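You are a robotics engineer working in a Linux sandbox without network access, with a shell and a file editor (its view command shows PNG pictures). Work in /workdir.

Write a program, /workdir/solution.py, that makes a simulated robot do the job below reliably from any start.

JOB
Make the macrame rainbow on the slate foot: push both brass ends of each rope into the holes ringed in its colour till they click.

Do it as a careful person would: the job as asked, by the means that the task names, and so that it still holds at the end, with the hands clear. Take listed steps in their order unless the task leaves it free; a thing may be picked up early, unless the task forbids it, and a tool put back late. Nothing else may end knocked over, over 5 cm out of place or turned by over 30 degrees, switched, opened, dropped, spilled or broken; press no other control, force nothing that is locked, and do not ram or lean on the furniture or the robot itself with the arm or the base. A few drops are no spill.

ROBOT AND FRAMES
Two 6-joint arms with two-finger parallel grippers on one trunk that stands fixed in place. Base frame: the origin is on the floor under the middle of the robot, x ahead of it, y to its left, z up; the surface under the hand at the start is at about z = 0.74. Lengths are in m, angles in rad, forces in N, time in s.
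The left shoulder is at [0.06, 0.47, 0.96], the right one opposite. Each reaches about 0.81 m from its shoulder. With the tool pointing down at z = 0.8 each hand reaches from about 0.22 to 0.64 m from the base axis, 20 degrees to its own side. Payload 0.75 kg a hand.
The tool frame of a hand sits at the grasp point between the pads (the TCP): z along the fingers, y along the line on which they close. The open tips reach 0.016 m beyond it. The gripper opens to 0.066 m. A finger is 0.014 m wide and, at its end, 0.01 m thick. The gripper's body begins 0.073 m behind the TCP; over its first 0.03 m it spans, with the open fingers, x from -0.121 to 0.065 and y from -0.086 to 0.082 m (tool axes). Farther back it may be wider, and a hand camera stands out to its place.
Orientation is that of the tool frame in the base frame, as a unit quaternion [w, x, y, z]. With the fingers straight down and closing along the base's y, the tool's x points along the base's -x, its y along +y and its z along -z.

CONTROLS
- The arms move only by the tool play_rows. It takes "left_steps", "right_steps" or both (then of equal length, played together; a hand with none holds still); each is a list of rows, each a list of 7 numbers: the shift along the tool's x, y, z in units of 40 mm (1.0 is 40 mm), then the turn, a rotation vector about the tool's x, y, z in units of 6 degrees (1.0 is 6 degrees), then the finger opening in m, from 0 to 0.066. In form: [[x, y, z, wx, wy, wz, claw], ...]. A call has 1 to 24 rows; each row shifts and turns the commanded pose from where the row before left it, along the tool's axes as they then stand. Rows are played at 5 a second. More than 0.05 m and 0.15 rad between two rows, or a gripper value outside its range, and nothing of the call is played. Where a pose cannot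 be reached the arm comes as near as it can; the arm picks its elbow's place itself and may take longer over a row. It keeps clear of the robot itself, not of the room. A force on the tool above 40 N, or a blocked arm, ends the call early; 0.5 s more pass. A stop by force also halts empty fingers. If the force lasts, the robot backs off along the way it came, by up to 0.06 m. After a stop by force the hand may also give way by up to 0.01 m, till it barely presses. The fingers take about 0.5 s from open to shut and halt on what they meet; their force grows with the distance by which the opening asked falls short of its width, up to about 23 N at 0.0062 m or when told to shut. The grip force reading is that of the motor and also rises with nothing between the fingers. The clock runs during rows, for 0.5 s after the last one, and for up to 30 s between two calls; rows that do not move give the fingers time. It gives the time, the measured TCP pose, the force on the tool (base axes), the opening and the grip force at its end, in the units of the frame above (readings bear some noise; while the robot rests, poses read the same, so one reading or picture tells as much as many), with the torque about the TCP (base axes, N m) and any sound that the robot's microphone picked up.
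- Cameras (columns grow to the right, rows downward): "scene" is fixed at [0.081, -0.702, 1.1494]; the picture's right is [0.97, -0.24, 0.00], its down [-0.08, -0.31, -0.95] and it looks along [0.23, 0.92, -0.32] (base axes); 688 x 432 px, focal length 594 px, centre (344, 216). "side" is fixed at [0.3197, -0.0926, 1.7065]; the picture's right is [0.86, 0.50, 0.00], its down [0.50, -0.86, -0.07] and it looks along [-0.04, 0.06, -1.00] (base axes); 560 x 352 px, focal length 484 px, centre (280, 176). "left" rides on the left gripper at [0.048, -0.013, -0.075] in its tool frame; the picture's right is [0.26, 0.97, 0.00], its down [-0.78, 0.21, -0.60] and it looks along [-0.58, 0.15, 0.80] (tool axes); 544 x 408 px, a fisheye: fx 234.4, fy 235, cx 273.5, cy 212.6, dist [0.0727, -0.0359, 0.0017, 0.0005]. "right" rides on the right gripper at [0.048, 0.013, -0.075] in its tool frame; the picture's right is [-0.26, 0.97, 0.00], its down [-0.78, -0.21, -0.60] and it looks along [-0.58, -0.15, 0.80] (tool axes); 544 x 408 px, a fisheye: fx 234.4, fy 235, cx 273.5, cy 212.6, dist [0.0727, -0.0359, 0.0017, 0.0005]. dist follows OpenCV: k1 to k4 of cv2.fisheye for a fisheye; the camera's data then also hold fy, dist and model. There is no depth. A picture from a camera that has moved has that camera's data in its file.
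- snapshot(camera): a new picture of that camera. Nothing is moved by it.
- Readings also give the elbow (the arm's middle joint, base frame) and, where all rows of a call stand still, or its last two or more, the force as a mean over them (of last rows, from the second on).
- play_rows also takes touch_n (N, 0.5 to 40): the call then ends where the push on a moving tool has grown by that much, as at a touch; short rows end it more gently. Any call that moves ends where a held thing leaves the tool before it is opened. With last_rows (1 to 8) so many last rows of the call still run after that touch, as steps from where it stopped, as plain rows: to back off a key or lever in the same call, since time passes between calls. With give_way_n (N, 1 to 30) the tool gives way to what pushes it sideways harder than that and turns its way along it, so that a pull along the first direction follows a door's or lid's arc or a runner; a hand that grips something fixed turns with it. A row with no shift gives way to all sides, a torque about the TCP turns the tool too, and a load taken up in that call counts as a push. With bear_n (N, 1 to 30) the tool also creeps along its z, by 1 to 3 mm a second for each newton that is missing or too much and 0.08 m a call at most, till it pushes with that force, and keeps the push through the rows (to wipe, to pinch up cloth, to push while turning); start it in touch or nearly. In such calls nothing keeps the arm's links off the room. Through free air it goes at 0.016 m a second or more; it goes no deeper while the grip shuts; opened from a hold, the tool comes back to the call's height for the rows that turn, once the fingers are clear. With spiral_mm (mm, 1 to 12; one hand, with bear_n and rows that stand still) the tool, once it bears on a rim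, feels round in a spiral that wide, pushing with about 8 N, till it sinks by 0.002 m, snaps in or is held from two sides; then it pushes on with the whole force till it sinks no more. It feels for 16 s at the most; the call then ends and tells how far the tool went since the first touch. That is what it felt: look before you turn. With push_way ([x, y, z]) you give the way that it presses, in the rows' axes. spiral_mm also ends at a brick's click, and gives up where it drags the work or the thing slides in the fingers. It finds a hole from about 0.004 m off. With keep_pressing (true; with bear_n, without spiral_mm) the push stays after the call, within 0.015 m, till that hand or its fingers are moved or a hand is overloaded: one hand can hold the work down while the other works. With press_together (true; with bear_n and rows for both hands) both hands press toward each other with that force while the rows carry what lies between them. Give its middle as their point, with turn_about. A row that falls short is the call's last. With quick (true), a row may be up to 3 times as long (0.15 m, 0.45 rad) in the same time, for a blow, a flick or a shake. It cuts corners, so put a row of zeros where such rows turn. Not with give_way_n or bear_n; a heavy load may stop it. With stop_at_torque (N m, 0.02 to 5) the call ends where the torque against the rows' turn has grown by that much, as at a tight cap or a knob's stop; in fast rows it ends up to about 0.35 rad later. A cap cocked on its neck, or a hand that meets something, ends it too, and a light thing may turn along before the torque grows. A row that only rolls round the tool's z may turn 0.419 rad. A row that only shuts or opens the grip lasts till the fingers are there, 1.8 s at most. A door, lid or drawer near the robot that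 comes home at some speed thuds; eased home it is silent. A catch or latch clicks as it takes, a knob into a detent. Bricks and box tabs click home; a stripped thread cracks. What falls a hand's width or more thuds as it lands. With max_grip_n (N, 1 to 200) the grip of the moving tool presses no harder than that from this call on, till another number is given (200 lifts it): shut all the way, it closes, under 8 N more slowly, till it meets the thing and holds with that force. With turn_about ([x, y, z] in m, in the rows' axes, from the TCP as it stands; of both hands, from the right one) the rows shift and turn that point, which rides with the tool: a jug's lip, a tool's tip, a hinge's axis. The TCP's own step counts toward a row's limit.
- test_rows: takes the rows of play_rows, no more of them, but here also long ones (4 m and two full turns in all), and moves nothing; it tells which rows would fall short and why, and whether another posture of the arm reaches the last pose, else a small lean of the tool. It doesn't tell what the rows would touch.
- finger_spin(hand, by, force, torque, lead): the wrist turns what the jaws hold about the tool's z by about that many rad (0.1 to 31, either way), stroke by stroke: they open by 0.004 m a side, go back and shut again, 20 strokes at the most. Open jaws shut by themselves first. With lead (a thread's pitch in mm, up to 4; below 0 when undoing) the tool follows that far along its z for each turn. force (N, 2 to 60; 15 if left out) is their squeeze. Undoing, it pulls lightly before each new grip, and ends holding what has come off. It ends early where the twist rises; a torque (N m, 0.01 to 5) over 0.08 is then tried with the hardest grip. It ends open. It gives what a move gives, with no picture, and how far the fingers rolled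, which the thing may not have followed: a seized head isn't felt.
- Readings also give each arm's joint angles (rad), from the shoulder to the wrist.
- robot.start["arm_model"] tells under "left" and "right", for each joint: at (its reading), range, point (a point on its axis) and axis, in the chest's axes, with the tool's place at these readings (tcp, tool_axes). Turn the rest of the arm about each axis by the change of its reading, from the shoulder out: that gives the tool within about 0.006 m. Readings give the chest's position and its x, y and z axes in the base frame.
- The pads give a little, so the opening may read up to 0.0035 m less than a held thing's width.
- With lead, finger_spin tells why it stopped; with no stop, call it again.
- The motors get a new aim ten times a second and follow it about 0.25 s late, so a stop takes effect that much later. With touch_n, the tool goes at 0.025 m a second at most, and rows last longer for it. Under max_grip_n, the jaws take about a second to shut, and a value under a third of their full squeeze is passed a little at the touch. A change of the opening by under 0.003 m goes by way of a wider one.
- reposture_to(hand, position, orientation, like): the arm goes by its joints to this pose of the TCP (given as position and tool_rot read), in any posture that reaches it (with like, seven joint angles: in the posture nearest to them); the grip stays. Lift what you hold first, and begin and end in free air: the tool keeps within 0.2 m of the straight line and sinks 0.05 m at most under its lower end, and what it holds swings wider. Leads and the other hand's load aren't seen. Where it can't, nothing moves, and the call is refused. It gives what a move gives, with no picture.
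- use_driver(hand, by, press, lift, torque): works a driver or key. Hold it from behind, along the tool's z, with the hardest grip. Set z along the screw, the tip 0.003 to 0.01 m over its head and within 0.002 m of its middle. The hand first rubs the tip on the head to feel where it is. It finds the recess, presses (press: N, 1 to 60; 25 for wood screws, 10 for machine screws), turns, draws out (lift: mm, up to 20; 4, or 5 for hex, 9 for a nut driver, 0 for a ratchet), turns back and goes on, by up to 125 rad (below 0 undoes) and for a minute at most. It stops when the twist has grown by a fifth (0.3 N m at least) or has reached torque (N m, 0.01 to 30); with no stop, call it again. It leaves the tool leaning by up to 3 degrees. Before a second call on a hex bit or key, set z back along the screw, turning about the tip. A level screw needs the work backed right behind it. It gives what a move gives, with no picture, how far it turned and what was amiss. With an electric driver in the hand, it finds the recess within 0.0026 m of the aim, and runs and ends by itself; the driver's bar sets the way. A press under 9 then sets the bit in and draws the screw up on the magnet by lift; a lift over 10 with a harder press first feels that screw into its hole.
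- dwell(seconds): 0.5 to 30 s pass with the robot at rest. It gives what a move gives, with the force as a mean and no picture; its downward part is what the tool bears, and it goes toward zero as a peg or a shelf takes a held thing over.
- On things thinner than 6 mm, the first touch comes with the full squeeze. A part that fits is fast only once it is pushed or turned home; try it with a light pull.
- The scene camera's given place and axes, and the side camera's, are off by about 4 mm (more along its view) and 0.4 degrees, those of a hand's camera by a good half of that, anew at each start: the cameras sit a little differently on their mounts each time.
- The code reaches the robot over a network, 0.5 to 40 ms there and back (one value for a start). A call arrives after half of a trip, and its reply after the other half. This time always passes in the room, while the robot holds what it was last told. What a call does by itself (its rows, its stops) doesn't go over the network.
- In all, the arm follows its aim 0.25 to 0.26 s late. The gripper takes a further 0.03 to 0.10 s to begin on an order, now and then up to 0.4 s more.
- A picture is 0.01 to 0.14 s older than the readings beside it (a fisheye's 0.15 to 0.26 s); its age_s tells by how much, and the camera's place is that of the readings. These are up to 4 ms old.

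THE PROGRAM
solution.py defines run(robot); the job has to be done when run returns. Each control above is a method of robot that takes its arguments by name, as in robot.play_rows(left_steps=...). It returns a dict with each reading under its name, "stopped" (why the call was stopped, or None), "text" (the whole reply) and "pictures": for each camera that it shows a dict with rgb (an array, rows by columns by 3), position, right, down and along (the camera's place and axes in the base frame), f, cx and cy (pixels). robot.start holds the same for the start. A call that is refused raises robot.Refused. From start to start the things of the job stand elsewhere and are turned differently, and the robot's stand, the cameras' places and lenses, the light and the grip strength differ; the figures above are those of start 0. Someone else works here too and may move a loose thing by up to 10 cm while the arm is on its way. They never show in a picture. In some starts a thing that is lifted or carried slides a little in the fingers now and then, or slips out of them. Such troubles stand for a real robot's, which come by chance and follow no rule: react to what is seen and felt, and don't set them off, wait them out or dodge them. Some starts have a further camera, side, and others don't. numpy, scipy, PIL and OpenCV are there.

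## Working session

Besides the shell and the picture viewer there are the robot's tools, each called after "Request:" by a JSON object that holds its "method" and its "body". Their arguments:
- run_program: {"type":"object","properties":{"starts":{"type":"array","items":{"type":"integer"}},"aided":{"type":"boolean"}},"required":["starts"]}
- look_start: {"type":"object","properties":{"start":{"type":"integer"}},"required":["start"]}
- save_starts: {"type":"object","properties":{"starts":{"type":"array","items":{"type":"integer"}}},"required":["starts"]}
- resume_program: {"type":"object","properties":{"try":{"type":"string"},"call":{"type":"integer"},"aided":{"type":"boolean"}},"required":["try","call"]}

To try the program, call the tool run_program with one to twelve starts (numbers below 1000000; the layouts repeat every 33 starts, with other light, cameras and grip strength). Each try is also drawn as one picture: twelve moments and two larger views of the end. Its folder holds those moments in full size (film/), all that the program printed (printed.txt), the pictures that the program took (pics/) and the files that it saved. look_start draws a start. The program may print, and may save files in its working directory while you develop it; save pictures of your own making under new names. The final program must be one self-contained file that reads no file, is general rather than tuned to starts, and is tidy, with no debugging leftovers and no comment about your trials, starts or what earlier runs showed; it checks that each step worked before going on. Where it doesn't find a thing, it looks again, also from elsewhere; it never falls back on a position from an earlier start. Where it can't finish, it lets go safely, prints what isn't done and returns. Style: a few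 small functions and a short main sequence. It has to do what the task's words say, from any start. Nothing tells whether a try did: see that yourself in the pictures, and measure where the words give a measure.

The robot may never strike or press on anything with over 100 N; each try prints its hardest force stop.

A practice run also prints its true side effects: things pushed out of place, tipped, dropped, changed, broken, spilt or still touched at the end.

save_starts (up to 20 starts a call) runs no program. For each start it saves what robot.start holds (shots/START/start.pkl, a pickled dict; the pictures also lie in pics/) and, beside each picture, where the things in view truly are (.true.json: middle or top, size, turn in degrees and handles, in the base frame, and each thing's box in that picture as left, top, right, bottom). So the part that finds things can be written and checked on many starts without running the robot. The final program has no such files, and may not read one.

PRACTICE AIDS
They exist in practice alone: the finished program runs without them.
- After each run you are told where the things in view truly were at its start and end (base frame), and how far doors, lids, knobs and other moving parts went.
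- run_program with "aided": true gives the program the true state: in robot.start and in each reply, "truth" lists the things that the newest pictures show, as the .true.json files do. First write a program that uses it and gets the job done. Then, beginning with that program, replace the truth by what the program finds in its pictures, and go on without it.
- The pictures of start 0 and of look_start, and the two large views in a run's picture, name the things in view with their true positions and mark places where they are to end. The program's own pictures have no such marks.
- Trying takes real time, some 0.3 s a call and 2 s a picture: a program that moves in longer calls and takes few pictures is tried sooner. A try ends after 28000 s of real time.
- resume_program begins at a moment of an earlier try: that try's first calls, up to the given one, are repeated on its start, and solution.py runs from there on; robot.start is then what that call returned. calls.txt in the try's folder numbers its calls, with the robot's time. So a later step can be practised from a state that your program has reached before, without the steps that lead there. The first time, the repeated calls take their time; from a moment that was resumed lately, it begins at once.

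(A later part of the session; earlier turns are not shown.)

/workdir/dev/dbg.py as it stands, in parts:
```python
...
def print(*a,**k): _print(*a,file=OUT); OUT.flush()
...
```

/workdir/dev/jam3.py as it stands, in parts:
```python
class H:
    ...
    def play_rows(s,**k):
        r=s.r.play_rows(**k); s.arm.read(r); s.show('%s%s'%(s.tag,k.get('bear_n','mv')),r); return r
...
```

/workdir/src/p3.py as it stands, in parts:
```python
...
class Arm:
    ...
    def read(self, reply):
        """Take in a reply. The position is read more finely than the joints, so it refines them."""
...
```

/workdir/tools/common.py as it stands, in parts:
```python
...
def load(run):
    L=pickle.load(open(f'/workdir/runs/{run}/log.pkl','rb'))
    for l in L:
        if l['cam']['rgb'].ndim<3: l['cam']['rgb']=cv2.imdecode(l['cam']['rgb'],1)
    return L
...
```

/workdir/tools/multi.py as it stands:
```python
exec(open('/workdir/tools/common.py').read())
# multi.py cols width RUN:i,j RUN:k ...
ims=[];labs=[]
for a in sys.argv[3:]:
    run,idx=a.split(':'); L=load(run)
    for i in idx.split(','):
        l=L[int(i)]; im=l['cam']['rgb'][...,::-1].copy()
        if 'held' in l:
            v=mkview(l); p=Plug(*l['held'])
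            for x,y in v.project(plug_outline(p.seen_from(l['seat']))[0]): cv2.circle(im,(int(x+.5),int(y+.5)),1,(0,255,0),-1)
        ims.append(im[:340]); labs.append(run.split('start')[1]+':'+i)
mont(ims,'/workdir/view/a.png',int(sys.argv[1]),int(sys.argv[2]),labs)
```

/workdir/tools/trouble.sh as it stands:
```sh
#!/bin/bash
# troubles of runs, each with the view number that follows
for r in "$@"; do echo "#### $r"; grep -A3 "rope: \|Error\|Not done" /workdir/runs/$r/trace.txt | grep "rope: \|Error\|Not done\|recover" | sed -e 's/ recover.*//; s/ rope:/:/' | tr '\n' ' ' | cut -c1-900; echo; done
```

Request:
{"method": "run_program", "body": {"starts": [703,706,709,710,712,715,718,719,721,729,730,731], "aided": true}}

```text
start 703: the program ran to its end; ended at 638 s after 530 calls; force stops 0; side effects: none; picture: runs/064_start703/film.png
truly, at the start (base frame, m): blue rope middle [0.343, 0.016, 0.747]; blue rope brass end middle [0.346, 0.081, 0.748], turned -31.0 degrees; blue rope brass end middle [0.382, 0.063, 0.748], turned 155.0 degrees; yellow rope middle [0.289, -0.056, 0.753]; yellow rope brass end middle [0.265, 0.021, 0.748], turned -3.0 degrees; yellow rope brass end middle [0.305, 0.021, 0.748], turned -174.0 degrees; red rope middle [0.221, -0.101, 0.747]; red rope brass end middle [0.19, 0.0, 0.748], turned 9.0 degrees; red rope brass end middle [0.229, 0.005, 0.748], turned -174.0 degrees; rainbow picture card middle [0.518, 0.2, 0.803], turned -86.0 degrees; slate rainbow foot middle [0.462, -0.052, 0.756], turned -90.0 degrees; maroon cord middle [0.616, 0.098, 0.741]
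truly, at the end (base frame, m): blue rope middle [0.458, -0.049, 0.838]; blue rope brass end middle [0.458, -0.089, 0.778], turned -2.0 degrees; blue rope brass end middle [0.46, -0.018, 0.778], turned 5.0 degrees; yellow rope middle [0.452, -0.053, 0.857]; yellow rope brass end middle [0.461, 0.01, 0.778], turned 3.0 degrees; yellow rope brass end middle [0.457, -0.116, 0.779], turned -1.0 degrees; red rope middle [0.471, -0.053, 0.876]; red rope brass end middle [0.456, -0.145, 0.778], turned 32.0 degrees; red rope brass end middle [0.462, 0.038, 0.779], turned -3.0 degrees; slate rainbow foot middle [0.459, -0.053, 0.756], turned -92.0 degrees
SEATED {'red': {1, -1}, 'yellow': {1, -1}, 'blue': {1, -1}}

start 706: the program ran to its end; ended at 650 s after 544 calls; force stops 0; side effects: none; picture: runs/064_start706/film.png
truly, at the start (base frame, m): blue rope middle [0.382, -0.002, 0.747]; blue rope brass end middle [0.338, 0.044, 0.748], turned 24.0 degrees; blue rope brass end middle [0.374, 0.062, 0.748], turned -154.0 degrees; yellow rope middle [0.291, -0.096, 0.747]; yellow rope brass end middle [0.284, -0.012, 0.748], turned -18.0 degrees; yellow rope brass end middle [0.323, -0.017, 0.748], turned 175.0 degrees; red rope middle [0.198, -0.035, 0.747]; red rope brass end middle [0.217, 0.069, 0.748], turned -19.0 degrees; red rope brass end middle [0.254, 0.054, 0.748], turned 158.0 degrees; rainbow picture card middle [0.464, 0.206, 0.803], turned -94.0 degrees; slate rainbow foot middle [0.46, -0.058, 0.756], turned -84.0 degrees; maroon cord middle [0.616, 0.048, 0.741]
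truly, at the end (base frame, m): blue rope middle [0.457, -0.06, 0.838]; blue rope brass end middle [0.46, -0.095, 0.778], turned 4.0 degrees; blue rope brass end middle [0.454, -0.024, 0.778], turned 10.0 degrees; yellow rope middle [0.458, -0.059, 0.858]; yellow rope brass end middle [0.462, -0.123, 0.778], turned 11.0 degrees; yellow rope brass end middle [0.452, 0.004, 0.779], turned 13.0 degrees; red rope middle [0.462, -0.059, 0.877]; red rope brass end middle [0.465, -0.151, 0.778], turned 10.0 degrees; red rope brass end middle [0.449, 0.032, 0.778], turned 3.0 degrees; slate rainbow foot middle [0.457, -0.06, 0.756], turned -85.0 degrees; rainbow picture card middle [0.464, 0.206, 0.803], turned -94.0 degrees
SEATED {'red': {1, -1}, 'yellow': {1, -1}, 'blue': {1, -1}}

start 709: the program ran to its end; ended at 574 s after 485 calls; force stops 0; side effects: none; picture: runs/064_start709/film.png
truly, at the start (base frame, m): blue rope middle [0.325, -0.173, 0.747]; blue rope brass end middle [0.345, -0.113, 0.748], turned -38.0 degrees; blue rope brass end middle [0.377, -0.136, 0.748], turned 145.0 degrees; yellow rope middle [0.321, -0.066, 0.747]; yellow rope brass end middle [0.347, 0.014, 0.748], turned -41.0 degrees; yellow rope brass end middle [0.381, -0.006, 0.748], turned 152.0 degrees; red rope middle [0.15, -0.105, 0.743]; red rope brass end middle [0.194, -0.01, 0.748], turned -113.0 degrees; red rope brass end middle [0.227, -0.033, 0.748], turned 144.0 degrees; rainbow picture card middle [0.475, 0.198, 0.803], turned -84.0 degrees; slate rainbow foot middle [0.5, -0.063, 0.756], turned -76.0 degrees; white cord middle [0.616, -0.238, 0.741]
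truly, at the end (base frame, m): blue rope middle [0.496, -0.065, 0.838]; blue rope brass end middle [0.504, -0.1, 0.778], turned 14.0 degrees; blue rope brass end middle [0.487, -0.031, 0.778], turned 10.0 degrees; yellow rope middle [0.496, -0.066, 0.858]; yellow rope brass end middle [0.511, -0.127, 0.778], turned 13.0 degrees; yellow rope brass end middle [0.481, -0.003, 0.778], turned 21.0 degrees; red rope middle [0.499, -0.065, 0.877]; red rope brass end middle [0.517, -0.154, 0.778], turned 7.0 degrees; red rope brass end middle [0.474, 0.024, 0.778], turned 8.0 degrees; slate rainbow foot middle [0.496, -0.065, 0.756], turned -76.0 degrees; white cord middle [0.616, -0.238, 0.741]; rainbow picture card middle [0.475, 0.198, 0.803], turned -84.0 degrees
SEATED {'red': {1, -1}, 'yellow': {1, -1}, 'blue': {1, -1}}

start 710: the program ran to its end; ended at 884 s after 736 calls; force stops 0; side effects: none; picture: runs/064_start710/film.png
truly, at the start (base frame, m): blue rope middle [0.316, 0.078, 0.747]; blue rope brass end middle [0.315, 0.012, 0.749], turned -35.0 degrees; blue rope brass end middle [0.264, 0.036, 0.748], turned -34.0 degrees; yellow rope middle [0.313, -0.015, 0.747]; yellow rope brass end middle [0.313, 0.068, 0.748], turned -10.0 degrees; yellow rope brass end middle [0.355, 0.06, 0.748], turned -93.0 degrees; red rope middle [0.262, -0.108, 0.747]; red rope brass end middle [0.188, -0.033, 0.748], turned 36.0 degrees; red rope brass end middle [0.221, -0.01, 0.748], turned -148.0 degrees; rainbow picture card middle [0.475, 0.193, 0.803], turned -60.0 degrees; maroon cord middle [0.616, 0.098, 0.741]; slate rainbow foot middle [0.475, -0.072, 0.756], turned -92.0 degrees; white cord middle [0.616, -0.188, 0.741]
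truly, at the end (base frame, m): blue rope middle [0.47, -0.073, 0.838]; blue rope brass end middle [0.47, -0.109, 0.778], turned -14.0 degrees; blue rope brass end middle [0.474, -0.038, 0.778], turned 23.0 degrees; yellow rope middle [0.475, -0.078, 0.857]; yellow rope brass end middle [0.468, -0.136, 0.779], turned 0.0 degrees; yellow rope brass end middle [0.477, -0.01, 0.778], turned -4.0 degrees; red rope middle [0.479, -0.075, 0.877]; red rope brass end middle [0.466, -0.164, 0.779], turned 3.0 degrees; red rope brass end middle [0.479, 0.018, 0.778], turned -15.0 degrees; slate rainbow foot middle [0.472, -0.073, 0.756], turned -94.0 degrees; white cord middle [0.616, -0.188, 0.741]; rainbow picture card middle [0.475, 0.193, 0.803], turned -60.0 degrees
SEATED {'red': {1, -1}, 'yellow': {1, -1}, 'blue': {1, -1}}

start 712: the program ran to its end; ended at 573 s after 490 calls; force stops 0; side effects: none; picture: runs/064_start712/film.png
truly, at the start (base frame, m): blue rope middle [0.34, -0.25, 0.747]; blue rope brass end middle [0.358, -0.189, 0.748], turned -36.0 degrees; blue rope brass end middle [0.391, -0.211, 0.748], turned 146.0 degrees; yellow rope middle [0.299, -0.061, 0.747]; yellow rope brass end middle [0.28, 0.023, 0.748], turned -2.0 degrees; yellow rope brass end middle [0.319, 0.021, 0.748], turned 180.0 degrees; red rope middle [0.219, -0.146, 0.747]; red rope brass end middle [0.219, -0.04, 0.748], turned -9.0 degrees; red rope brass end middle [0.258, -0.048, 0.748], turned 169.0 degrees; rainbow picture card middle [0.454, 0.145, 0.803], turned -120.0 degrees; slate rainbow foot middle [0.487, -0.148, 0.756], turned -96.0 degrees; white cord middle [0.616, -0.288, 0.741]; maroon cord middle [0.616, -0.002, 0.741]
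truly, at the end (base frame, m): blue rope middle [0.485, -0.148, 0.838]; blue rope brass end middle [0.478, -0.184, 0.778], turned -9.0 degrees; blue rope brass end middle [0.488, -0.113, 0.778], turned -9.0 degrees; yellow rope middle [0.484, -0.147, 0.858]; yellow rope brass end middle [0.474, -0.212, 0.778], turned -14.0 degrees; yellow rope brass end middle [0.492, -0.086, 0.778], turned -7.0 degrees; red rope middle [0.491, -0.151, 0.877]; red rope brass end middle [0.471, -0.24, 0.778], turned -4.0 degrees; red rope brass end middle [0.496, -0.058, 0.778], turned -19.0 degrees; slate rainbow foot middle [0.483, -0.149, 0.756], turned -98.0 degrees; white cord middle [0.616, -0.288, 0.741]
SEATED {'red': {1, -1}, 'yellow': {1, -1}, 'blue': {1, -1}}

start 715: the program ran to its end; ended at 592 s after 496 calls; force stops 0; side effects: none; picture: runs/064_start715/film.png
truly, at the start (base frame, m): blue rope middle [0.354, -0.084, 0.747]; blue rope brass end middle [0.337, -0.023, 0.748], turned -4.0 degrees; blue rope brass end middle [0.377, -0.025, 0.748], turned 178.0 degrees; yellow rope middle [0.276, -0.045, 0.747]; yellow rope brass end middle [0.246, 0.037, 0.748], turned -3.0 degrees; yellow rope brass end middle [0.286, 0.037, 0.748], turned -178.0 degrees; red rope middle [0.214, -0.156, 0.747]; red rope brass end middle [0.194, -0.052, 0.748], turned 2.0 degrees; red rope brass end middle [0.234, -0.052, 0.748], turned 180.0 degrees; rainbow picture card middle [0.455, 0.177, 0.803], turned -110.0 degrees; slate rainbow foot middle [0.462, -0.122, 0.756], turned -94.0 degrees; maroon cord middle [0.616, 0.048, 0.741]; white cord middle [0.616, -0.238, 0.741]
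truly, at the end (base frame, m): blue rope middle [0.463, -0.122, 0.838]; blue rope brass end middle [0.458, -0.158, 0.778], turned -5.0 degrees; blue rope brass end middle [0.464, -0.087, 0.778], turned -5.0 degrees; yellow rope middle [0.462, -0.118, 0.858]; yellow rope brass end middle [0.456, -0.186, 0.778], turned -2.0 degrees; yellow rope brass end middle [0.466, -0.059, 0.778], turned -3.0 degrees; red rope middle [0.468, -0.123, 0.877]; red rope brass end middle [0.454, -0.214, 0.779], turned 0.0 degrees; red rope brass end middle [0.469, -0.031, 0.778], turned -12.0 degrees; slate rainbow foot middle [0.461, -0.123, 0.756], turned -95.0 degrees; white cord middle [0.616, -0.238, 0.741]; rainbow picture card middle [0.455, 0.177, 0.803], turned -110.0 degrees
SEATED {'red': {1, -1}, 'yellow': {1, -1}, 'blue': {1, -1}}

start 718: the program ran to its end; ended at 591 s after 495 calls; force stops 0; side effects: none; picture: runs/064_start718/film.png
truly, at the start (base frame, m): blue rope middle [0.341, -0.116, 0.756]; blue rope brass end middle [0.355, -0.052, 0.756], turned -178.0 degrees; blue rope brass end middle [0.4, -0.084, 0.748], turned -168.0 degrees; yellow rope middle [0.339, -0.045, 0.747]; yellow rope brass end middle [0.296, 0.03, 0.748], turned 75.0 degrees; yellow rope brass end middle [0.335, 0.04, 0.748], turned -163.0 degrees; red rope middle [0.265, -0.103, 0.747]; red rope brass end middle [0.201, -0.02, 0.748], turned 32.0 degrees; red rope brass end middle [0.236, 0.0, 0.748], turned -151.0 degrees; rainbow picture card middle [0.478, 0.145, 0.803], turned -103.0 degrees; slate rainbow foot middle [0.504, -0.159, 0.756], turned -68.0 degrees; white cord middle [0.616, -0.288, 0.741]; maroon cord middle [0.616, -0.002, 0.741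]
truly, at the end (base frame, m): blue rope middle [0.5, -0.163, 0.838]; blue rope brass end middle [0.512, -0.195, 0.778], turned 11.0 degrees; blue rope brass end middle [0.485, -0.129, 0.778], turned 22.0 degrees; yellow rope middle [0.5, -0.161, 0.858]; yellow rope brass end middle [0.522, -0.221, 0.778], turned 23.0 degrees; yellow rope brass end middle [0.475, -0.102, 0.778], turned 26.0 degrees; red rope middle [0.511, -0.158, 0.876]; red rope brass end middle [0.533, -0.246, 0.778], turned 54.0 degrees; red rope brass end middle [0.464, -0.077, 0.778], turned 21.0 degrees; slate rainbow foot middle [0.498, -0.161, 0.756], turned -68.0 degrees; white cord middle [0.616, -0.288, 0.741]; maroon cord middle [0.616, -0.002, 0.741]
SEATED {'red': {1, -1}, 'yellow': {1, -1}, 'blue': {1, -1}}

start 719: the program ran to its end; ended at 697 s after 574 calls; force stops 0; side effects: none; picture: runs/064_start719/film.png
truly, at the start (base frame, m): blue rope middle [0.348, -0.103, 0.747]; blue rope brass end middle [0.344, -0.04, 0.748], turned -16.0 degrees; blue rope brass end middle [0.383, -0.05, 0.748], turned 166.0 degrees; yellow rope middle [0.291, -0.245, 0.747]; yellow rope brass end middle [0.277, -0.163, 0.753], turned 85.0 degrees; yellow rope brass end middle [0.315, -0.163, 0.748], turned -180.0 degrees; red rope middle [0.258, -0.072, 0.747]; red rope brass end middle [0.188, 0.01, 0.748], turned 34.0 degrees; red rope brass end middle [0.223, 0.03, 0.748], turned -151.0 degrees; rainbow picture card middle [0.407, 0.17, 0.803], turned -111.0 degrees; slate rainbow foot middle [0.493, -0.093, 0.756], turned -91.0 degrees; maroon cord middle [0.616, 0.048, 0.741]; white cord middle [0.616, -0.238, 0.741]
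truly, at the end (base frame, m): blue rope middle [0.488, -0.095, 0.838]; blue rope brass end middle [0.488, -0.13, 0.778], turned -1.0 degrees; blue rope brass end middle [0.489, -0.059, 0.778], turned 28.0 degrees; yellow rope middle [0.491, -0.094, 0.858]; yellow rope brass end middle [0.487, -0.158, 0.778], turned 5.0 degrees; yellow rope brass end middle [0.49, -0.031, 0.778], turned 5.0 degrees; red rope middle [0.49, -0.093, 0.877]; red rope brass end middle [0.487, -0.186, 0.779], turned 2.0 degrees; red rope brass end middle [0.49, -0.003, 0.778], turned -9.0 degrees; slate rainbow foot middle [0.488, -0.095, 0.756], turned -91.0 degrees; white cord middle [0.616, -0.238, 0.741]; rainbow picture card middle [0.407, 0.17, 0.803], turned -111.0 degrees
SEATED {'red': {1, -1}, 'yellow': {1, -1}, 'blue': {1, -1}}

start 721: the program ran to its end; ended at 1229 s after 991 calls; force stops 0; side effects: none; picture: runs/064_start721/film.png
truly, at the start (base frame, m): blue rope middle [0.336, 0.083, 0.762]; blue rope brass end middle [0.324, 0.019, 0.748], turned -174.0 degrees; blue rope brass end middle [0.381, 0.035, 0.749], turned -78.0 degrees; yellow rope middle [0.315, -0.011, 0.747]; yellow rope brass end middle [0.298, 0.075, 0.748], turned -6.0 degrees; yellow rope brass end middle [0.349, 0.069, 0.748], turned -132.0 degrees; red rope middle [0.285, 0.043, 0.755]; red rope brass end middle [0.257, -0.06, 0.748], turned -16.0 degrees; red rope brass end middle [0.199, -0.029, 0.749], turned -55.0 degrees; slate rainbow foot middle [0.501, -0.116, 0.756], turned -105.0 degrees; rainbow picture card middle [0.518, 0.147, 0.803], turned -84.0 degrees; white cord middle [0.616, -0.238, 0.741]
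truly, at the end (base frame, m): blue rope middle [0.498, -0.113, 0.838]; blue rope brass end middle [0.509, -0.083, 0.778], turned 155.0 degrees; blue rope brass end middle [0.489, -0.151, 0.778], turned 168.0 degrees; yellow rope middle [0.501, -0.117, 0.857]; yellow rope brass end middle [0.481, -0.178, 0.779], turned -21.0 degrees; yellow rope brass end middle [0.517, -0.056, 0.778], turned -20.0 degrees; red rope middle [0.497, -0.116, 0.875]; red rope brass end middle [0.474, -0.205, 0.779], turned -37.0 degrees; red rope brass end middle [0.525, -0.029, 0.778], turned -36.0 degrees; slate rainbow foot middle [0.499, -0.117, 0.756], turned -106.0 degrees; white cord middle [0.616, -0.238, 0.741]
SEATED {'red': {1, -1}, 'yellow': {1, -1}, 'blue': {1, -1}}

start 729: the program ran to its end; ended at 625 s after 528 calls; force stops 0; side effects: none; picture: runs/064_start729/film.png
truly, at the start (base frame, m): blue rope middle [0.361, -0.104, 0.747]; blue rope brass end middle [0.373, -0.042, 0.748], turned -31.0 degrees; blue rope brass end middle [0.408, -0.061, 0.748], turned 152.0 degrees; yellow rope middle [0.273, -0.009, 0.747]; yellow rope brass end middle [0.284, 0.078, 0.748], turned -107.0 degrees; yellow rope brass end middle [0.321, 0.06, 0.748], turned -135.0 degrees; red rope middle [0.249, -0.322, 0.753]; red rope brass end middle [0.338, -0.266, 0.749], turned -9.0 degrees; red rope brass end middle [0.335, -0.325, 0.749], turned 26.0 degrees; rainbow picture card middle [0.431, 0.202, 0.803], turned -104.0 degrees; slate rainbow foot middle [0.504, -0.08, 0.756], turned -95.0 degrees; maroon cord middle [0.616, 0.048, 0.741]; white cord middle [0.616, -0.238, 0.741]; red tea towel middle [0.491, -0.704, 0.756]; blue napkin middle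 [0.282, -0.717, 0.754]
truly, at the end (base frame, m): blue rope middle [0.503, -0.081, 0.838]; blue rope brass end middle [0.5, -0.116, 0.778], turned -9.0 degrees; blue rope brass end middle [0.507, -0.045, 0.778], turned -7.0 degrees; yellow rope middle [0.505, -0.081, 0.857]; yellow rope brass end middle [0.497, -0.144, 0.778], turned -6.0 degrees; yellow rope brass end middle [0.509, -0.017, 0.778], turned -5.0 degrees; red rope middle [0.524, -0.087, 0.873]; red rope brass end middle [0.512, 0.01, 0.778], turned 180.0 degrees; red rope brass end middle [0.495, -0.172, 0.778], turned -150.0 degrees; white cord middle [0.616, -0.238, 0.741]; slate rainbow foot middle [0.503, -0.081, 0.756], turned -95.0 degrees; rainbow picture card middle [0.431, 0.202, 0.803], turned -104.0 degrees; red tea towel middle [0.491, -0.704, 0.756]; blue napkin middle [0.282, -0.717, 0.754]
SEATED {'red': {1, -1}, 'yellow': {1, -1}, 'blue': {1, -1}}

start 730: the program ran to its end; ended at 765 s after 629 calls; force stops 0; side effects: none; picture: runs/064_start730/film.png
truly, at the start (base frame, m): blue rope middle [0.315, -0.069, 0.768]; blue rope brass end middle [0.375, -0.047, 0.749], turned 154.0 degrees; blue rope brass end middle [0.37, -0.103, 0.749], turned 171.0 degrees; yellow rope middle [0.319, -0.085, 0.747]; yellow rope brass end middle [0.296, -0.003, 0.748], turned 1.0 degrees; yellow rope brass end middle [0.338, 0.0, 0.748], turned 86.0 degrees; red rope middle [0.215, -0.076, 0.747]; red rope brass end middle [0.2, 0.029, 0.748], turned -1.0 degrees; red rope brass end middle [0.24, 0.027, 0.748], turned 176.0 degrees; rainbow picture card middle [0.513, 0.193, 0.803], turned -81.0 degrees; slate rainbow foot middle [0.488, -0.061, 0.756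], turned -88.0 degrees; maroon cord middle [0.616, 0.048, 0.741]
truly, at the end (base frame, m): blue rope middle [0.484, -0.061, 0.839]; blue rope brass end middle [0.486, -0.097, 0.78], turned -4.0 degrees; blue rope brass end middle [0.485, -0.026, 0.778], turned 16.0 degrees; yellow rope middle [0.487, -0.061, 0.858]; yellow rope brass end middle [0.486, -0.125, 0.779], turned 12.0 degrees; yellow rope brass end middle [0.484, 0.002, 0.778], turned 1.0 degrees; red rope middle [0.497, -0.061, 0.877]; red rope brass end middle [0.487, -0.153, 0.778], turned 31.0 degrees; red rope brass end middle [0.484, 0.03, 0.779], turned -1.0 degrees; slate rainbow foot middle [0.485, -0.062, 0.756], turned -89.0 degrees
SEATED {'red': {1, -1}, 'yellow': {1, -1}, 'blue': {1, -1}}

start 731: the program ran to its end; ended at 656 s after 545 calls; force stops 0; side effects: none; picture: runs/064_start731/film.png
truly, at the start (base frame, m): blue rope middle [0.395, -0.128, 0.747]; blue rope brass end middle [0.351, -0.082, 0.748], turned 23.0 degrees; blue rope brass end middle [0.388, -0.065, 0.748], turned -154.0 degrees; yellow rope middle [0.29, -0.044, 0.747]; yellow rope brass end middle [0.277, 0.042, 0.748], turned -17.0 degrees; yellow rope brass end middle [0.316, 0.034, 0.748], turned 170.0 degrees; red rope middle [0.219, -0.093, 0.747]; red rope brass end middle [0.199, 0.009, 0.748], turned 8.0 degrees; red rope brass end middle [0.238, 0.014, 0.748], turned -173.0 degrees; rainbow picture card middle [0.466, 0.167, 0.803], turned -96.0 degrees; slate rainbow foot middle [0.488, -0.136, 0.756], turned -96.0 degrees; white cord middle [0.616, -0.238, 0.741]; maroon cord middle [0.616, 0.048, 0.741]
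truly, at the end (base frame, m): blue rope middle [0.486, -0.137, 0.838]; blue rope brass end middle [0.481, -0.172, 0.778], turned -8.0 degrees; blue rope brass end middle [0.49, -0.102, 0.778], turned -4.0 degrees; yellow rope middle [0.487, -0.133, 0.858]; yellow rope brass end middle [0.478, -0.2, 0.779], turned -4.0 degrees; yellow rope brass end middle [0.494, -0.074, 0.778], turned -7.0 degrees; red rope middle [0.492, -0.142, 0.877]; red rope brass end middle [0.474, -0.228, 0.778], turned -3.0 degrees; red rope brass end middle [0.497, -0.046, 0.778], turned -5.0 degrees; slate rainbow foot middle [0.486, -0.137, 0.756], turned -97.0 degrees; white cord middle [0.616, -0.238, 0.741]; maroon cord middle [0.616, 0.048, 0.741]; rainbow picture card middle [0.466, 0.167, 0.803], turned -96.0 degrees
SEATED {'red': {1, -1}, 'yellow': {1, -1}, 'blue': {1, -1}}
```

```bash
cd /workdir; tools/trouble.sh $(ls runs | grep ^064); ls runs/064_start730; tail -60 runs/064_start730/trace.txt | cut -c1-200
```

```text
#### 064_start703

#### 064_start706
blue: the pin sticks in its hole [508 611s v91] 

#### 064_start709

#### 064_start710
yellow: something is in the fingers' way [240 284s v49] blue: something is in the fingers' way [510 612s v97] blue: the pin sticks in its hole [645 776s v119] 

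#### 064_start712
red: the pin sticks in its hole [131 162s v26] 

#### 064_start715

#### 064_start718

#### 064_start719
yellow: the grip is too shallow [328 406s v55] 

#### 064_start721
red: something is in the fingers' way [60 67s v14] yellow: something is in the fingers' way [347 417s v68] yellow: the arm fell short: stopped (right hand): the held thing left the tool; the commanded pose is now the measured one [550 685s v100] blue: the plug slipped out of the fingers [767 959s v136] blue: something is in the fingers' way [785 980s v139] 

#### 064_start729
yellow: the grip is too shallow [297 349s v54] 

#### 064_start730
blue: the pin sticks in its hole [521 638s v89] 

#### 064_start731
red: the arm fell short: stopped in row 1 (right hand): the held thing left the tool; the commanded pose is now the measured one [97 122s v20] 

calls.txt
film
film.png
log.pkl
pics
printed.txt
solution.py
trace.txt
[521 638s v89] recover opening 0.066 (0.0s)
[532 648s v92]      settle miss [ 0.5  0.3 -0.4] [-0.  -0.2 -0.2] F [-3. -6.  3.]
[533 650s v92]      glide miss [-1.6  1.6  0.5] [-0.2 -0.2 -0.4] F [-5. -6.  4.]
   [536] bear F [-7.6, -8.9, 9.8] z 0.7936
   [537] bear F [-4.1, -3.9, 9.6] z 0.7935
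   [538] bear F [-6.3, -7.6, 14.4] z 0.7914
   [539] bear F [-2.8, -6.2, 14.1] z 0.7912
   [540] bear F [-0.1, -3.4, 16.1] z 0.7910
   [541] bear F [1.9, -8.1, 16.4] z 0.7901
   [541 659.5 play_rows] {'heard': 'snap'}
   [542] bear F [6.2, -1.8, 14.9] z 0.7901
[543 662s v92] press True depth 13.1 (16.1s)
[544 663s v92]      glide miss [-0.6 -0.2 -6.6] [ 0.   0.3 -0.6] F [ 7. 10. -7.]
[547 667s v92]      glide miss [ 0.7 -1.1 -2.3] [ 0.2 -0.  -0.2] F [ 5.  8. -5.]
[548 669s v92]      glide miss [-0.1 -1.3  2.3] [-0.1 -0.2  0.2] F [ 4.  6. -4.]
[549 671s v92] press_again OK (37.7s)
[549 671s v92] inspect {'red': {1, -1}, 'yellow': {1, -1}, 'blue': {-1}} (41.1s)
[566 687s v96] loose_ends blue 0.90@[455. -54. 787.][-0.2  0.1 -1. ] (1.4s)
[566 687s v96] plan_grasp cost 0.54 at [455. -54. 787.] (foot [-37.  12.  15.]) ax [-0.22  0.08 -0.97] z [ 0.76  0.02 -0.65] op 0.029 y-0.0 wrist 1 (1.1s)
[569 692s v97] refine_plug moved [-0.1  0.  -0. ] score 0.94 close 0.91 (0.0s)
[570 694s v97]      settle miss [-0.5  0.7  0.2] [-0.1  0.2  0.1] F [-4. -6.  4.]
[571 694s v98] sidestep 0.2 score 0.93 (0.0s)
[576 701s v98]      settle miss [ 0.2  0.  -0.1] [-0.1  0.1  0.3] F [1. 3. 2.]
[577 703s v98]      glide miss [ 1.3 -0.4  0.7] [ 0.2 -0.4 -0.6] F [-1. -3.  3.]
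[580 705s v99] check_hold c [ 4.1  0.  13.7] ang 64.2 yaw 0.1 fit 0.33 tip [-40.   14.5 -11.6] rings 78 F [-2. -1.  1.] w 0.0148 (0.3s)
[580 705s v99] pick_up held [ 4.1  0.  13.7] ang 64 fit 0.33 w 0.0148 (11.7s)
[585 710s v99] carry_second heading 0 (5.6s)
[586 710s v100] check_hold c [ 4.   0.  13.6] ang 66.5 yaw 0.1 fit 0.55 tip [-2.  34.7 16.6] rings 77 F [-5. -9.  3.] w 0.0148 (0.9s)
[591 717s v100]      settle miss [ 0.1 -0.5  0.1] [0.2 0.  0.1] F [ 1.  1. -5.]
[592 717s v101] check_hold c [ 3.9  0.  13.4] ang 63.3 yaw 0.1 fit 0.59 tip [-0.  35.3  3.1] rings 51 F [ 1.  1. -5.] w 0.0148 (0.9s)
[593 719s v101]      glide miss [ 0.7 -0.2  1.5] [ 0.3 -0.2  0.4] F [-1. -2. -4.]
[594 722s v101]      glide miss [1.4 0.  3. ] [-0.3 -0.1 -0.1] F [-0.  0.  4.]
[595 724s v101]      glide miss [1.7 0.3 5.8] [-0.3 -0.6  0.3] F [-4. -9.  6.]
[596 725s v101]      glide miss [2.1 0.7 5.8] [ 0.3 -0.6  0.2] F [-4. -9.  8.]
[596 725s v101] enter_hole probe -1.5 depth 0.1 tip [ 1.  36.7 -0.1] (21.8s)
[598 728s v101]      glide miss [-0.4 -0.5 -3.5] [ 0.   0.  -0.3] F [ 5.  9. -7.]
[599 729s v101]      glide miss [ 0.   0.2 -1.6] [ 0.1  0.1 -0. ] F [ 4.  7. -8.]
[600 729s v102] check_hold c [ 4.2  0.  13. ] ang 67.8 yaw 0.1 fit 0.45 tip [-1.2 36.7  5. ] rings 52 F [ 4.  7. -8.] w 0.0148 (0.9s)
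[600 729s v102] withdraw depth -5.0 (7.5s)
[603 733s v102]      settle miss [0.  0.1 0.3] [ 0.1 -0.1  0.2] F [ 1. -1.  2.]
[604 733s v103] check_hold c [ 4.   0.  13.2] ang 64.9 yaw 0.1 fit 0.59 tip [ 2.1 36.4  3.8] rings 50 F [ 1. -1.  2.] w 0.0148 (0.9s)
[605 736s v103]      glide miss [-0.5 -0.9 -0. ] [ 0.2 -0.3 -0.3] F [-3. -2. -2.]
[606 739s v103]      glide miss [ 2.  -1.   1.2] [0.1 0.2 0.3] F [-4. -8.  3.]
[607 740s v103]      glide miss [ 1.9 -0.8  2.6] [ 0.1 -0.4  0. ] F [-2. -7.  6.]
[608 742s v103]      glide miss [ 2.  -0.9  0. ] [ 0.2 -0.2  0.2] F [-2. -7.  5.]
[608 742s v103] enter_hole probe 0.5 depth 5.9 tip [ 2.6 35.1 -5.9] (20.3s)
   [609] bear F [-2.9, -8.5, 7.3] z 0.7996
   [610] bear F [-4.3, -10.7, 10.2] z 0.7985
   [611] bear F [-5.0, -9.0, 12.8] z 0.7974
   [612] bear F [-1.5, -8.8, 12.0] z 0.7932
   [612 747.3 play_rows] {'heard': 'snap'}
   [613] bear F [-3.3, -9.7, 17.1] z 0.7930
[614 749s v103] press True depth 13.5 (10.3s)
[615 751s v103]      glide miss [-0.1 -0.  -6.9] [ 0.   0.1 -0.6] F [  6.   8. -11.]
[618 755s v103]      glide miss [-1.   4.2  0.5] [-0.6 -0.1  0.3] F [ 5.  9. -5.]
[619 757s v103]      glide miss [-1.3  0.8  1.5] [ 0.1 -0.2 -0. ] F [ 4.  8. -5.]
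[620 759s v103] push_home OK (68.9s)
[626 763s v105] inspect {'red': {1, -1}, 'yellow': {1, -1}, 'blue': {1, -1}} (3.6s)
RSS 318
SEATED {'red': {1, -1}, 'yellow': {1, -1}, 'blue': {1, -1}}
```

View /workdir/runs/064_start730/film.png

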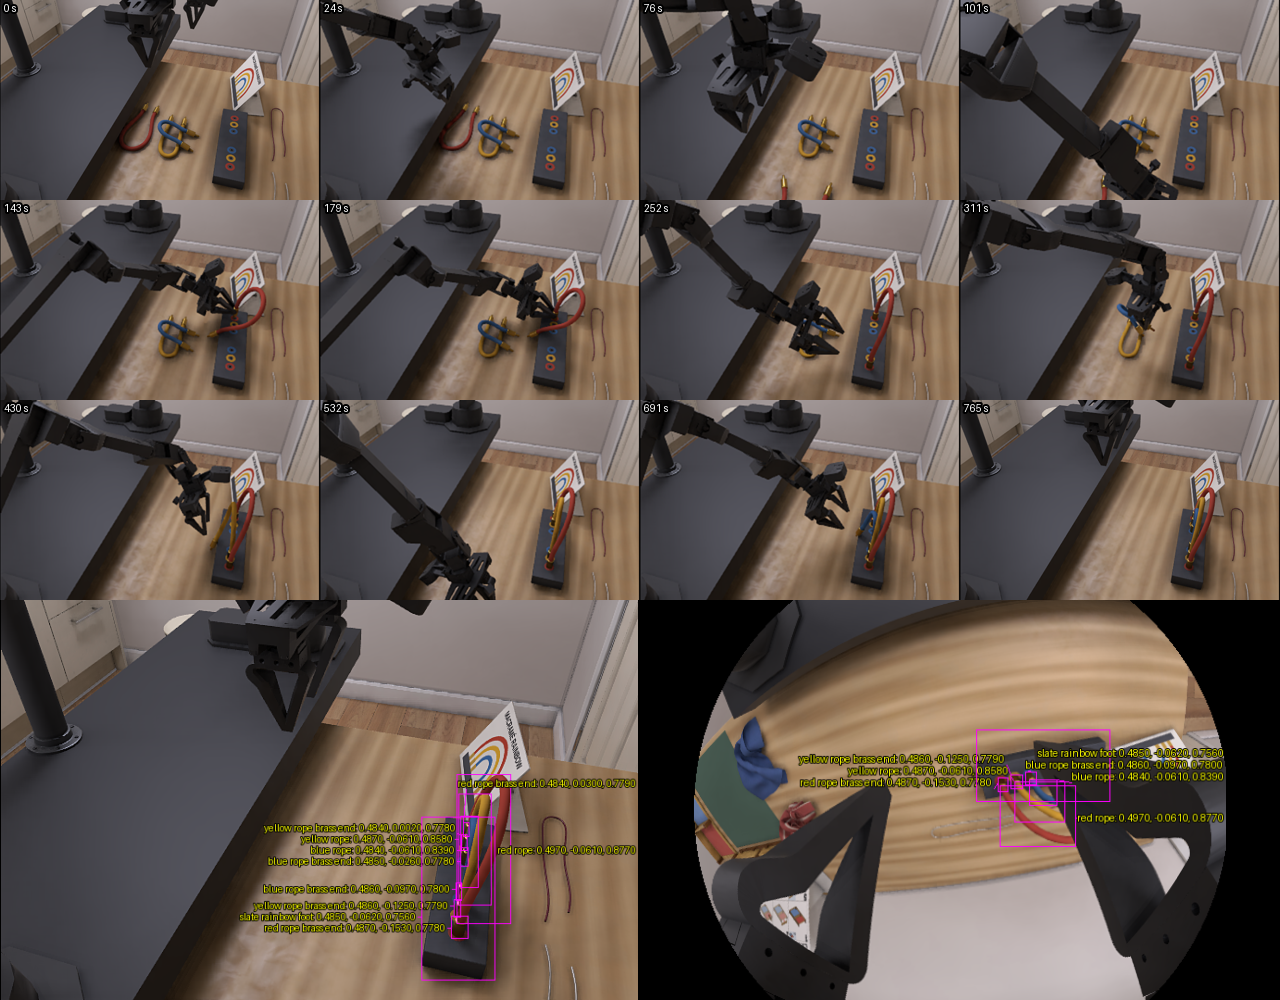

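```bash
cd /workdir; python - <<'E'
exec(open('/workdir/tools/common.py').read())
L=load('064_start730')
for i in range(84,len(L)):
    t=L[i]['truth'] or []
    print(i,round(L[i]['t']),[ (x.get('middle')) for x in t if 'blue rope brass' in x['name']])
E
grep -n "" runs/064_start730/trace.txt | sed -n '/v87/,/v89\] recover/p' | cut -c1-170 | tail -45
```

```text
84 566 [None, None]
85 576 [None, None]
86 592 [None, None]
87 598 [None, None]
88 603 [None, None]
89 630 [None, None]
90 640 [None, None]
91 642 [None, None]
92 644 [None, None]
93 678 [None, None]
94 682 [None, None]
95 684 [None, None]
96 687 [None, None]
97 692 [None, None]
98 694 [None, None]
99 705 [None, None]
100 710 [None, None]
101 717 [None, None]
102 729 [None, None]
103 733 [None, None]
104 761 [None, None]
105 763 [None, None]
210:[491 598s v87] check_hold c [ 4.   0.  14.1] ang 62.6 yaw 0.2 fit 0.56 tip [  1.9 -37.2   5.8] rings 33 F [ 4.  6. -8.] w 0.0141 (1.0s)
211:[491 598s v87] withdraw depth -5.8 (9.2s)
212:[495 603s v87]      settle miss [-0.   0.1  0.2] [-0.   0.   0.1] F [2. 2. 0.]
213:[496 603s v88] check_hold c [ 4.   0.  14.2] ang 62.8 yaw 0.1 fit 0.52 tip [  0.5 -35.8   3.6] rings 49 F [2. 2. 0.] w 0.0141 (0.9s)
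214:[497 605s v88]      glide miss [-0.7  0.   1.9] [ 0.2 -0.   0. ] F [-3. -4.  4.]
215:[498 607s v88]      glide miss [ 1.7 -0.6  0.9] [ 0.  -0.3  0.2] F [-5. -6.  6.]
216:[499 609s v88]      glide miss [ 1.4 -0.6  1.7] [ 0.1 -0.5  0.1] F [-4. -7.  7.]
217:[500 610s v88]      glide miss [ 1.4 -0.5  1.3] [ 0.1 -0.4 -0.4] F [3. 1. 5.]
218:[500 610s v88] enter_hole probe 0.5 depth 4.7 tip [  2.1 -36.8  -4.7] (19.8s)
219:   [501] bear F [-0.1, -3.0, 10.7] z 0.7971
220:   [502] bear F [1.3, -1.9, 9.8] z 0.7971
221:   [503] bear F [2.1, -3.1, 12.0] z 0.7969
222:   [504] bear F [3.3, -0.4, 14.0] z 0.7965
223:   [505] bear F [4.3, -3.6, 17.6] z 0.7964
224:   [506] bear F [2.9, -6.1, 17.8] z 0.7955
225:   [507] bear F [0.0, -7.2, 20.8] z 0.7946
226:   [508] bear F [-3.8, -7.6, 23.0] z 0.7952
227:   [509] bear F [-4.8, -6.7, 23.9] z 0.7961
228:   [510] bear F [-3.3, -7.7, 20.8] z 0.7945
229:   [511] bear F [1.3, -3.7, 20.6] z 0.7929
230:   [512] bear F [-1.1, -7.8, 25.9] z 0.7947
231:   [513] bear F [1.0, -4.2, 22.7] z 0.7958
232:   [514] bear F [-3.7, -5.5, 27.3] z 0.7943
233:[515 630s v88] press False depth 8.2 (31.4s)
234:[516 630s v89] check_hold c [ 3.7  0.  14. ] ang 61.3 yaw 0.0 fit 0.35 tip [ -0.2 -36.4  -8.2] rings 32 F [-3. -4.  2.] w 0.0146 (1.2s)
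235:[519 634s v89]      glide miss [ 1.6 -2.1 -1.7] [ 0.6  0.1 -0.1] F [ 4.  6. -6.]
236:[520 636s v89]      glide miss [-0.6 -0.5  1.1] [-0.1  0.2  0.4] F [ 5.  6. -6.]
237:blue rope: the pin sticks in its hole
238:[521 638s v89] recover opening 0.066 (0.0s)
```

```bash
cd /workdir; python - <<'E'
exec(open('/workdir/tools/common.py').read())
L=load('064_start730')
print(L[-1]['truth'][0])
for i in range(84,len(L)):
    t=L[i]['truth'] or []
    print(i,round(L[i]['t']),[ [v for k,v in x.items() if 'mid' in k] for x in t if 'blue rope brass' in x['name']])
E
python tools/multi.py 2 640 064_start730:104,105
```

```text
{'name': 'blue rope', 'centre': [0.484, -0.061, 0.839], 'corners': [[0.484, -0.027, 0.825], [0.486, -0.097, 0.798], [0.486, -0.097, 0.798], [0.485, -0.026, 0.796]], 'top_z': 0.874}
84 566 [[], []]
85 576 [[], []]
86 592 [[], []]
87 598 [[], []]
88 603 [[], []]
89 630 [[], []]
90 640 [[], []]
91 642 [[], []]
92 644 [[], []]
93 678 [[], []]
94 682 [[], []]
95 684 [[], []]
96 687 [[], []]
97 692 [[], []]
98 694 [[], []]
99 705 [[], []]
100 710 [[], []]
101 717 [[], []]
102 729 [[], []]
103 733 [[], []]
104 761 [[], []]
105 763 [[], []]
```

```bash
cd /workdir; python - <<'E'
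exec(open('/workdir/tools/common.py').read())
L=load('064_start730')
for i in range(84,len(L)):
    t=L[i]['truth'] or []
    print(i,round(L[i]['t']),[ (x['centre'],x.get('top_z')) for x in t if 'blue rope brass' in x['name']])
E
```

```text
84 566 [([0.484, -0.098, 0.799], None), ([0.449, -0.066, 0.786], None)]
85 576 [([0.483, -0.097, 0.796], None), ([0.448, -0.066, 0.782], None)]
86 592 [([0.485, -0.099, 0.788], None), ([0.448, -0.065, 0.78], None)]
87 598 [([0.484, -0.099, 0.798], None), ([0.447, -0.066, 0.783], None)]
88 603 [([0.485, -0.097, 0.795], None), ([0.449, -0.066, 0.784], None)]
89 630 [([0.485, -0.099, 0.784], None), ([0.448, -0.066, 0.78], None)]
90 640 [([0.486, -0.097, 0.784], None), ([0.447, -0.051, 0.779], None)]
91 642 [([0.486, -0.097, 0.784], None), ([0.447, -0.051, 0.779], None)]
92 644 [([0.486, -0.097, 0.784], None), ([0.447, -0.052, 0.78], None)]
93 678 [([0.486, -0.098, 0.78], None), ([0.447, -0.049, 0.78], None)]
94 682 [([0.486, -0.098, 0.78], None), ([0.447, -0.049, 0.78], None)]
95 684 [([0.486, -0.098, 0.78], None), ([0.447, -0.049, 0.78], None)]
96 687 [([0.486, -0.098, 0.78], None), ([0.447, -0.049, 0.78], None)]
97 692 [([0.486, -0.098, 0.78], None), ([0.447, -0.049, 0.78], None)]
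98 694 [([0.486, -0.098, 0.78], None), ([0.447, -0.049, 0.78], None)]
99 705 [([0.486, -0.098, 0.78], None), ([0.447, -0.049, 0.78], None)]
100 710 [([0.486, -0.098, 0.78], None), ([0.481, -0.027, 0.808], None)]
101 717 [([0.486, -0.098, 0.78], None), ([0.48, -0.026, 0.795], None)]
102 729 [([0.486, -0.097, 0.78], None), ([0.482, -0.024, 0.797], None)]
103 733 [([0.486, -0.097, 0.78], None), ([0.483, -0.025, 0.795], None)]
104 761 [([0.486, -0.097, 0.78], None), ([0.485, -0.026, 0.778], None)]
105 763 [([0.486, -0.097, 0.78], None), ([0.485, -0.026, 0.778], None)]
```

View /workdir/view/a.png

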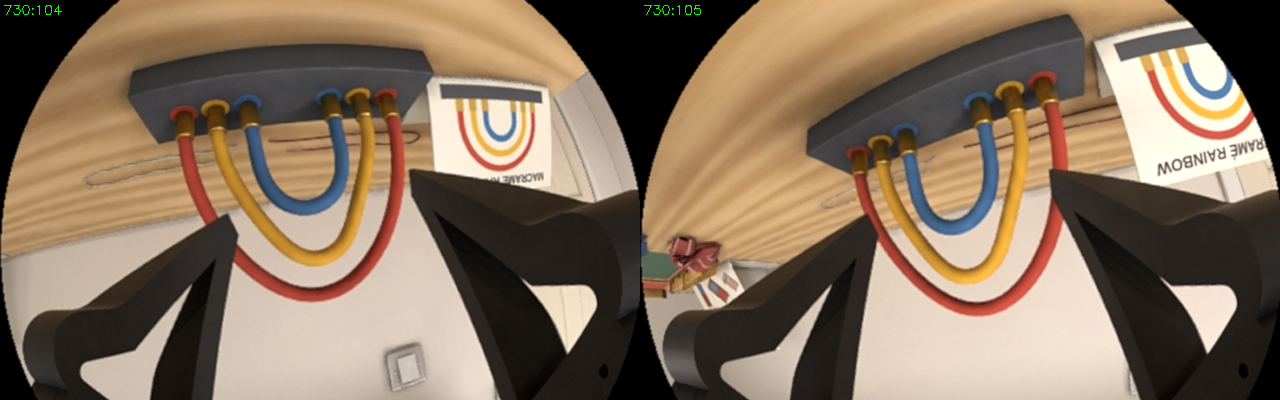

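```bash
cd /workdir; cat > tools/t71.py <<'E'
exec(open('/workdir/tools/common.py').read())
import os,collections,re
from multiprocessing import Pool
def one(run):
    L=load(run); t=L[-1]['truth'] or []
    return [(run,x['name'].split()[0],x['centre'][2],x) for x in t if 'brass' in x['name']]
runs=[r for r in sorted(os.listdir('/workdir/runs')) if int(r[:3])>=56 and os.path.exists(f'/workdir/runs/{r}/log.pkl')]
R=sum(Pool(2).map(one,runs,1),[])
print(collections.Counter(r[2] for r in R))
for r in R:
    if r[2]>0.7795 and r[2]<0.79: print(r)
print([r for r in R if r[2]==0.779][:3])
E
python tools/t71.py
```

```text
Counter({0.778: 346, 0.779: 89, 0.748: 50, 0.78: 3, 0.782: 2, 0.758: 1, 0.768: 1})
('057_start389', 'red', 0.78, {'name': 'red rope brass end', 'centre': [0.49, -0.185, 0.78], 'size': [0.015, 0.015, 0.04], 'yaw': 26.0, 'tilt': 1, 'foot_top_z': [0.759, 0.8]})
('060_start589', 'blue', 0.782, {'name': 'blue rope brass end', 'centre': [0.497, -0.076, 0.782], 'size': [0.015, 0.015, 0.04], 'yaw': 161.0, 'tilt': 66, 'foot_top_z': [0.767, 0.797]})
('062_start601', 'yellow', 0.782, {'name': 'yellow rope brass end', 'centre': [0.329, 0.007, 0.782], 'size': [0.015, 0.015, 0.04], 'yaw': -53.0, 'tilt': 51, 'foot_top_z': [0.761, 0.802]})
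('063_start602', 'yellow', 0.78, {'name': 'yellow rope brass end', 'centre': [0.435, -0.039, 0.78], 'size': [0.015, 0.015, 0.04], 'yaw': -1.0, 'tilt': 1, 'foot_top_z': [0.759, 0.8]})
('064_start730', 'blue', 0.78, {'name': 'blue rope brass end', 'centre': [0.486, -0.097, 0.78], 'size': [0.015, 0.015, 0.04], 'yaw': -4.0, 'tilt': 2, 'foot_top_z': [0.759, 0.8]})
[('057_start101', 'red', 0.779, {'name': 'red rope brass end', 'centre': [0.5, -0.172, 0.779], 'size': [0.015, 0.015, 0.04], 'yaw': 24.0, 'tilt': 1, 'foot_top_z': [0.759, 0.799]}), ('057_start299', 'red', 0.779, {'name': 'red rope brass end', 'centre': [0.519, 0.01, 0.779], 'size': [0.015, 0.015, 0.04], 'yaw': 10.0, 'tilt': 2, 'foot_top_z': [0.759, 0.799]}), ('057_start356', 'red', 0.779, {'name': 'red rope brass end', 'centre': [0.49, -0.185, 0.779], 'size': [0.015, 0.015, 0.04], 'yaw': 1.0, 'tilt': 2, 'foot_top_z': [0.758, 0.799]})]
```

```bash
cd /workdir; for r in 057_start389 063_start602; do echo "## $r"; grep -B7 -A5 "snap" runs/$r/trace.txt | grep -v "check_hold\|settle" | cut -c1-130 | grep "bear\|snap\|press\|glide miss" | awk '/snap/{n++} {print n": "$0}' | tail -n +1 | head -80; done | grep -A3 -B2 snap | head -120
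```

```text
:    [174] bear F [-1.2, -7.6, 17.2] z 0.7914
:    [175] bear F [5.4, 3.1, 14.1] z 0.7876
1:    [175 211.2 play_rows] {'heard': 'snap'}
1:    [176] bear F [6.5, 0.2, 15.7] z 0.7876
1: [177 213s v37] press True depth 13.8 (17.3s)
1: [178 215s v37]      glide miss [-0.8 -0.  -6.7] [-0.3  0.4 -0.7] F [  9.  17. -10.]
--
1:    [432] bear F [-0.9, -6.9, 16.5] z 0.7884
1:    [433] bear F [0.2, -4.8, 15.3] z 0.7826
2:    [433 555.7 play_rows] {'heard': 'snap'}
2:    [434] bear F [0.3, -5.6, 15.5] z 0.7817
2: [435 558s v79] press True depth 19.0 (11.8s)
2: [436 559s v79]      glide miss [ 0.  -0.1 -7. ] [ 0.   0.2 -0.5] F [  4.   3. -13.]
--
2:    [520] bear F [0.2, -3.0, 12.1] z 0.7934
2:    [521] bear F [-2.7, -11.0, 18.6] z 0.7894
3:    [521 655.9 play_rows] {'heard': 'snap'}
3:    [522] bear F [5.2, 1.7, 11.9] z 0.7895
3: [523 658s v96] press True depth 13.4 (15.8s)
3: [524 660s v96]      glide miss [-0.2  0.1 -6.9] [ 0.   0.2 -0.3] F [  6.  10. -11.]
--
3:    [656] bear F [3.1, -4.4, 20.8] z 0.7956
3:    [657] bear F [5.3, 0.2, 17.3] z 0.7894
4:    [657 835.4 play_rows] {'heard': 'snap'}
4:    [658] bear F [5.4, -1.6, 16.3] z 0.7894
4: [659 838s v116] press True depth 19.2 (25.0s)
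4: [660 839s v116]      glide miss [-1.2 -0.2 -6.8] [ 0.   0.5 -0.6] F [  7.   9. -14.]
--
4:    [758] bear F [2.6, -3.9, 12.5] z 0.7956
4:    [759] bear F [-0.6, -6.2, 18.9] z 0.7941
5:    [759 955.1 play_rows] {'heard': 'snap'}
5:    [760] bear F [2.9, -1.2, 14.7] z 0.7942
5: [761 957s v134] press True depth 13.6 (12.7s)
5: [762 959s v134]      glide miss [-0.3 -0.1 -6.9] [ 0.   0.  -0.4] F [  7.   8. -14.]
--
5:    [941] bear F [-2.0, -8.7, 13.9] z 0.7939
5:    [942] bear F [2.7, -6.6, 12.5] z 0.7905
6:    [942 1183.2 play_rows] {'heard': 'snap'}
6:    [943] bear F [1.4, -6.9, 16.2] z 0.7895
6: [944 1185s v162] press True depth 13.7 (11.3s)
6: [945 1187s v162]      glide miss [-0.9 -0.1 -6.9] [-0.4  0.3 -0.4] F [  6.   9. -12.]
```

```bash
cd /workdir; sed -n '536,548p' runs/064_start730/calls.txt | cut -c1-220; cat > solution.py <<'E'
def run(robot):
    def show(tag):
        r=robot.snapshot(camera="right")
        print(tag,[(x['centre'],x['tilt'],x['foot_top_z']) for x in r['truth'] if 'blue rope brass' in x['name']])
    show('start')
    for f in (15,20,25):
        r=robot.play_rows(right_steps=[[0,0,0,0,0,0,0]]*6,bear_n=f,give_way_n=1,push_way=[0.75,0,0.66])
        print(f,r['right_position'],r['right_ft_force'],r.get('heard'))
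        show(f)
E
```

```text
536 652.9 s play_rows
537 654.2 s play_rows
538 655.5 s play_rows
539 656.8 s play_rows
540 658.2 s play_rows
541 659.5 s play_rows
542 660.8 s play_rows
543 661.6 s reposture_to
544 663.3 s play_rows
545 664.0 s reposture_to
546 665.2 s play_rows
547 667.3 s play_rows
548 669.2 s play_rows
```

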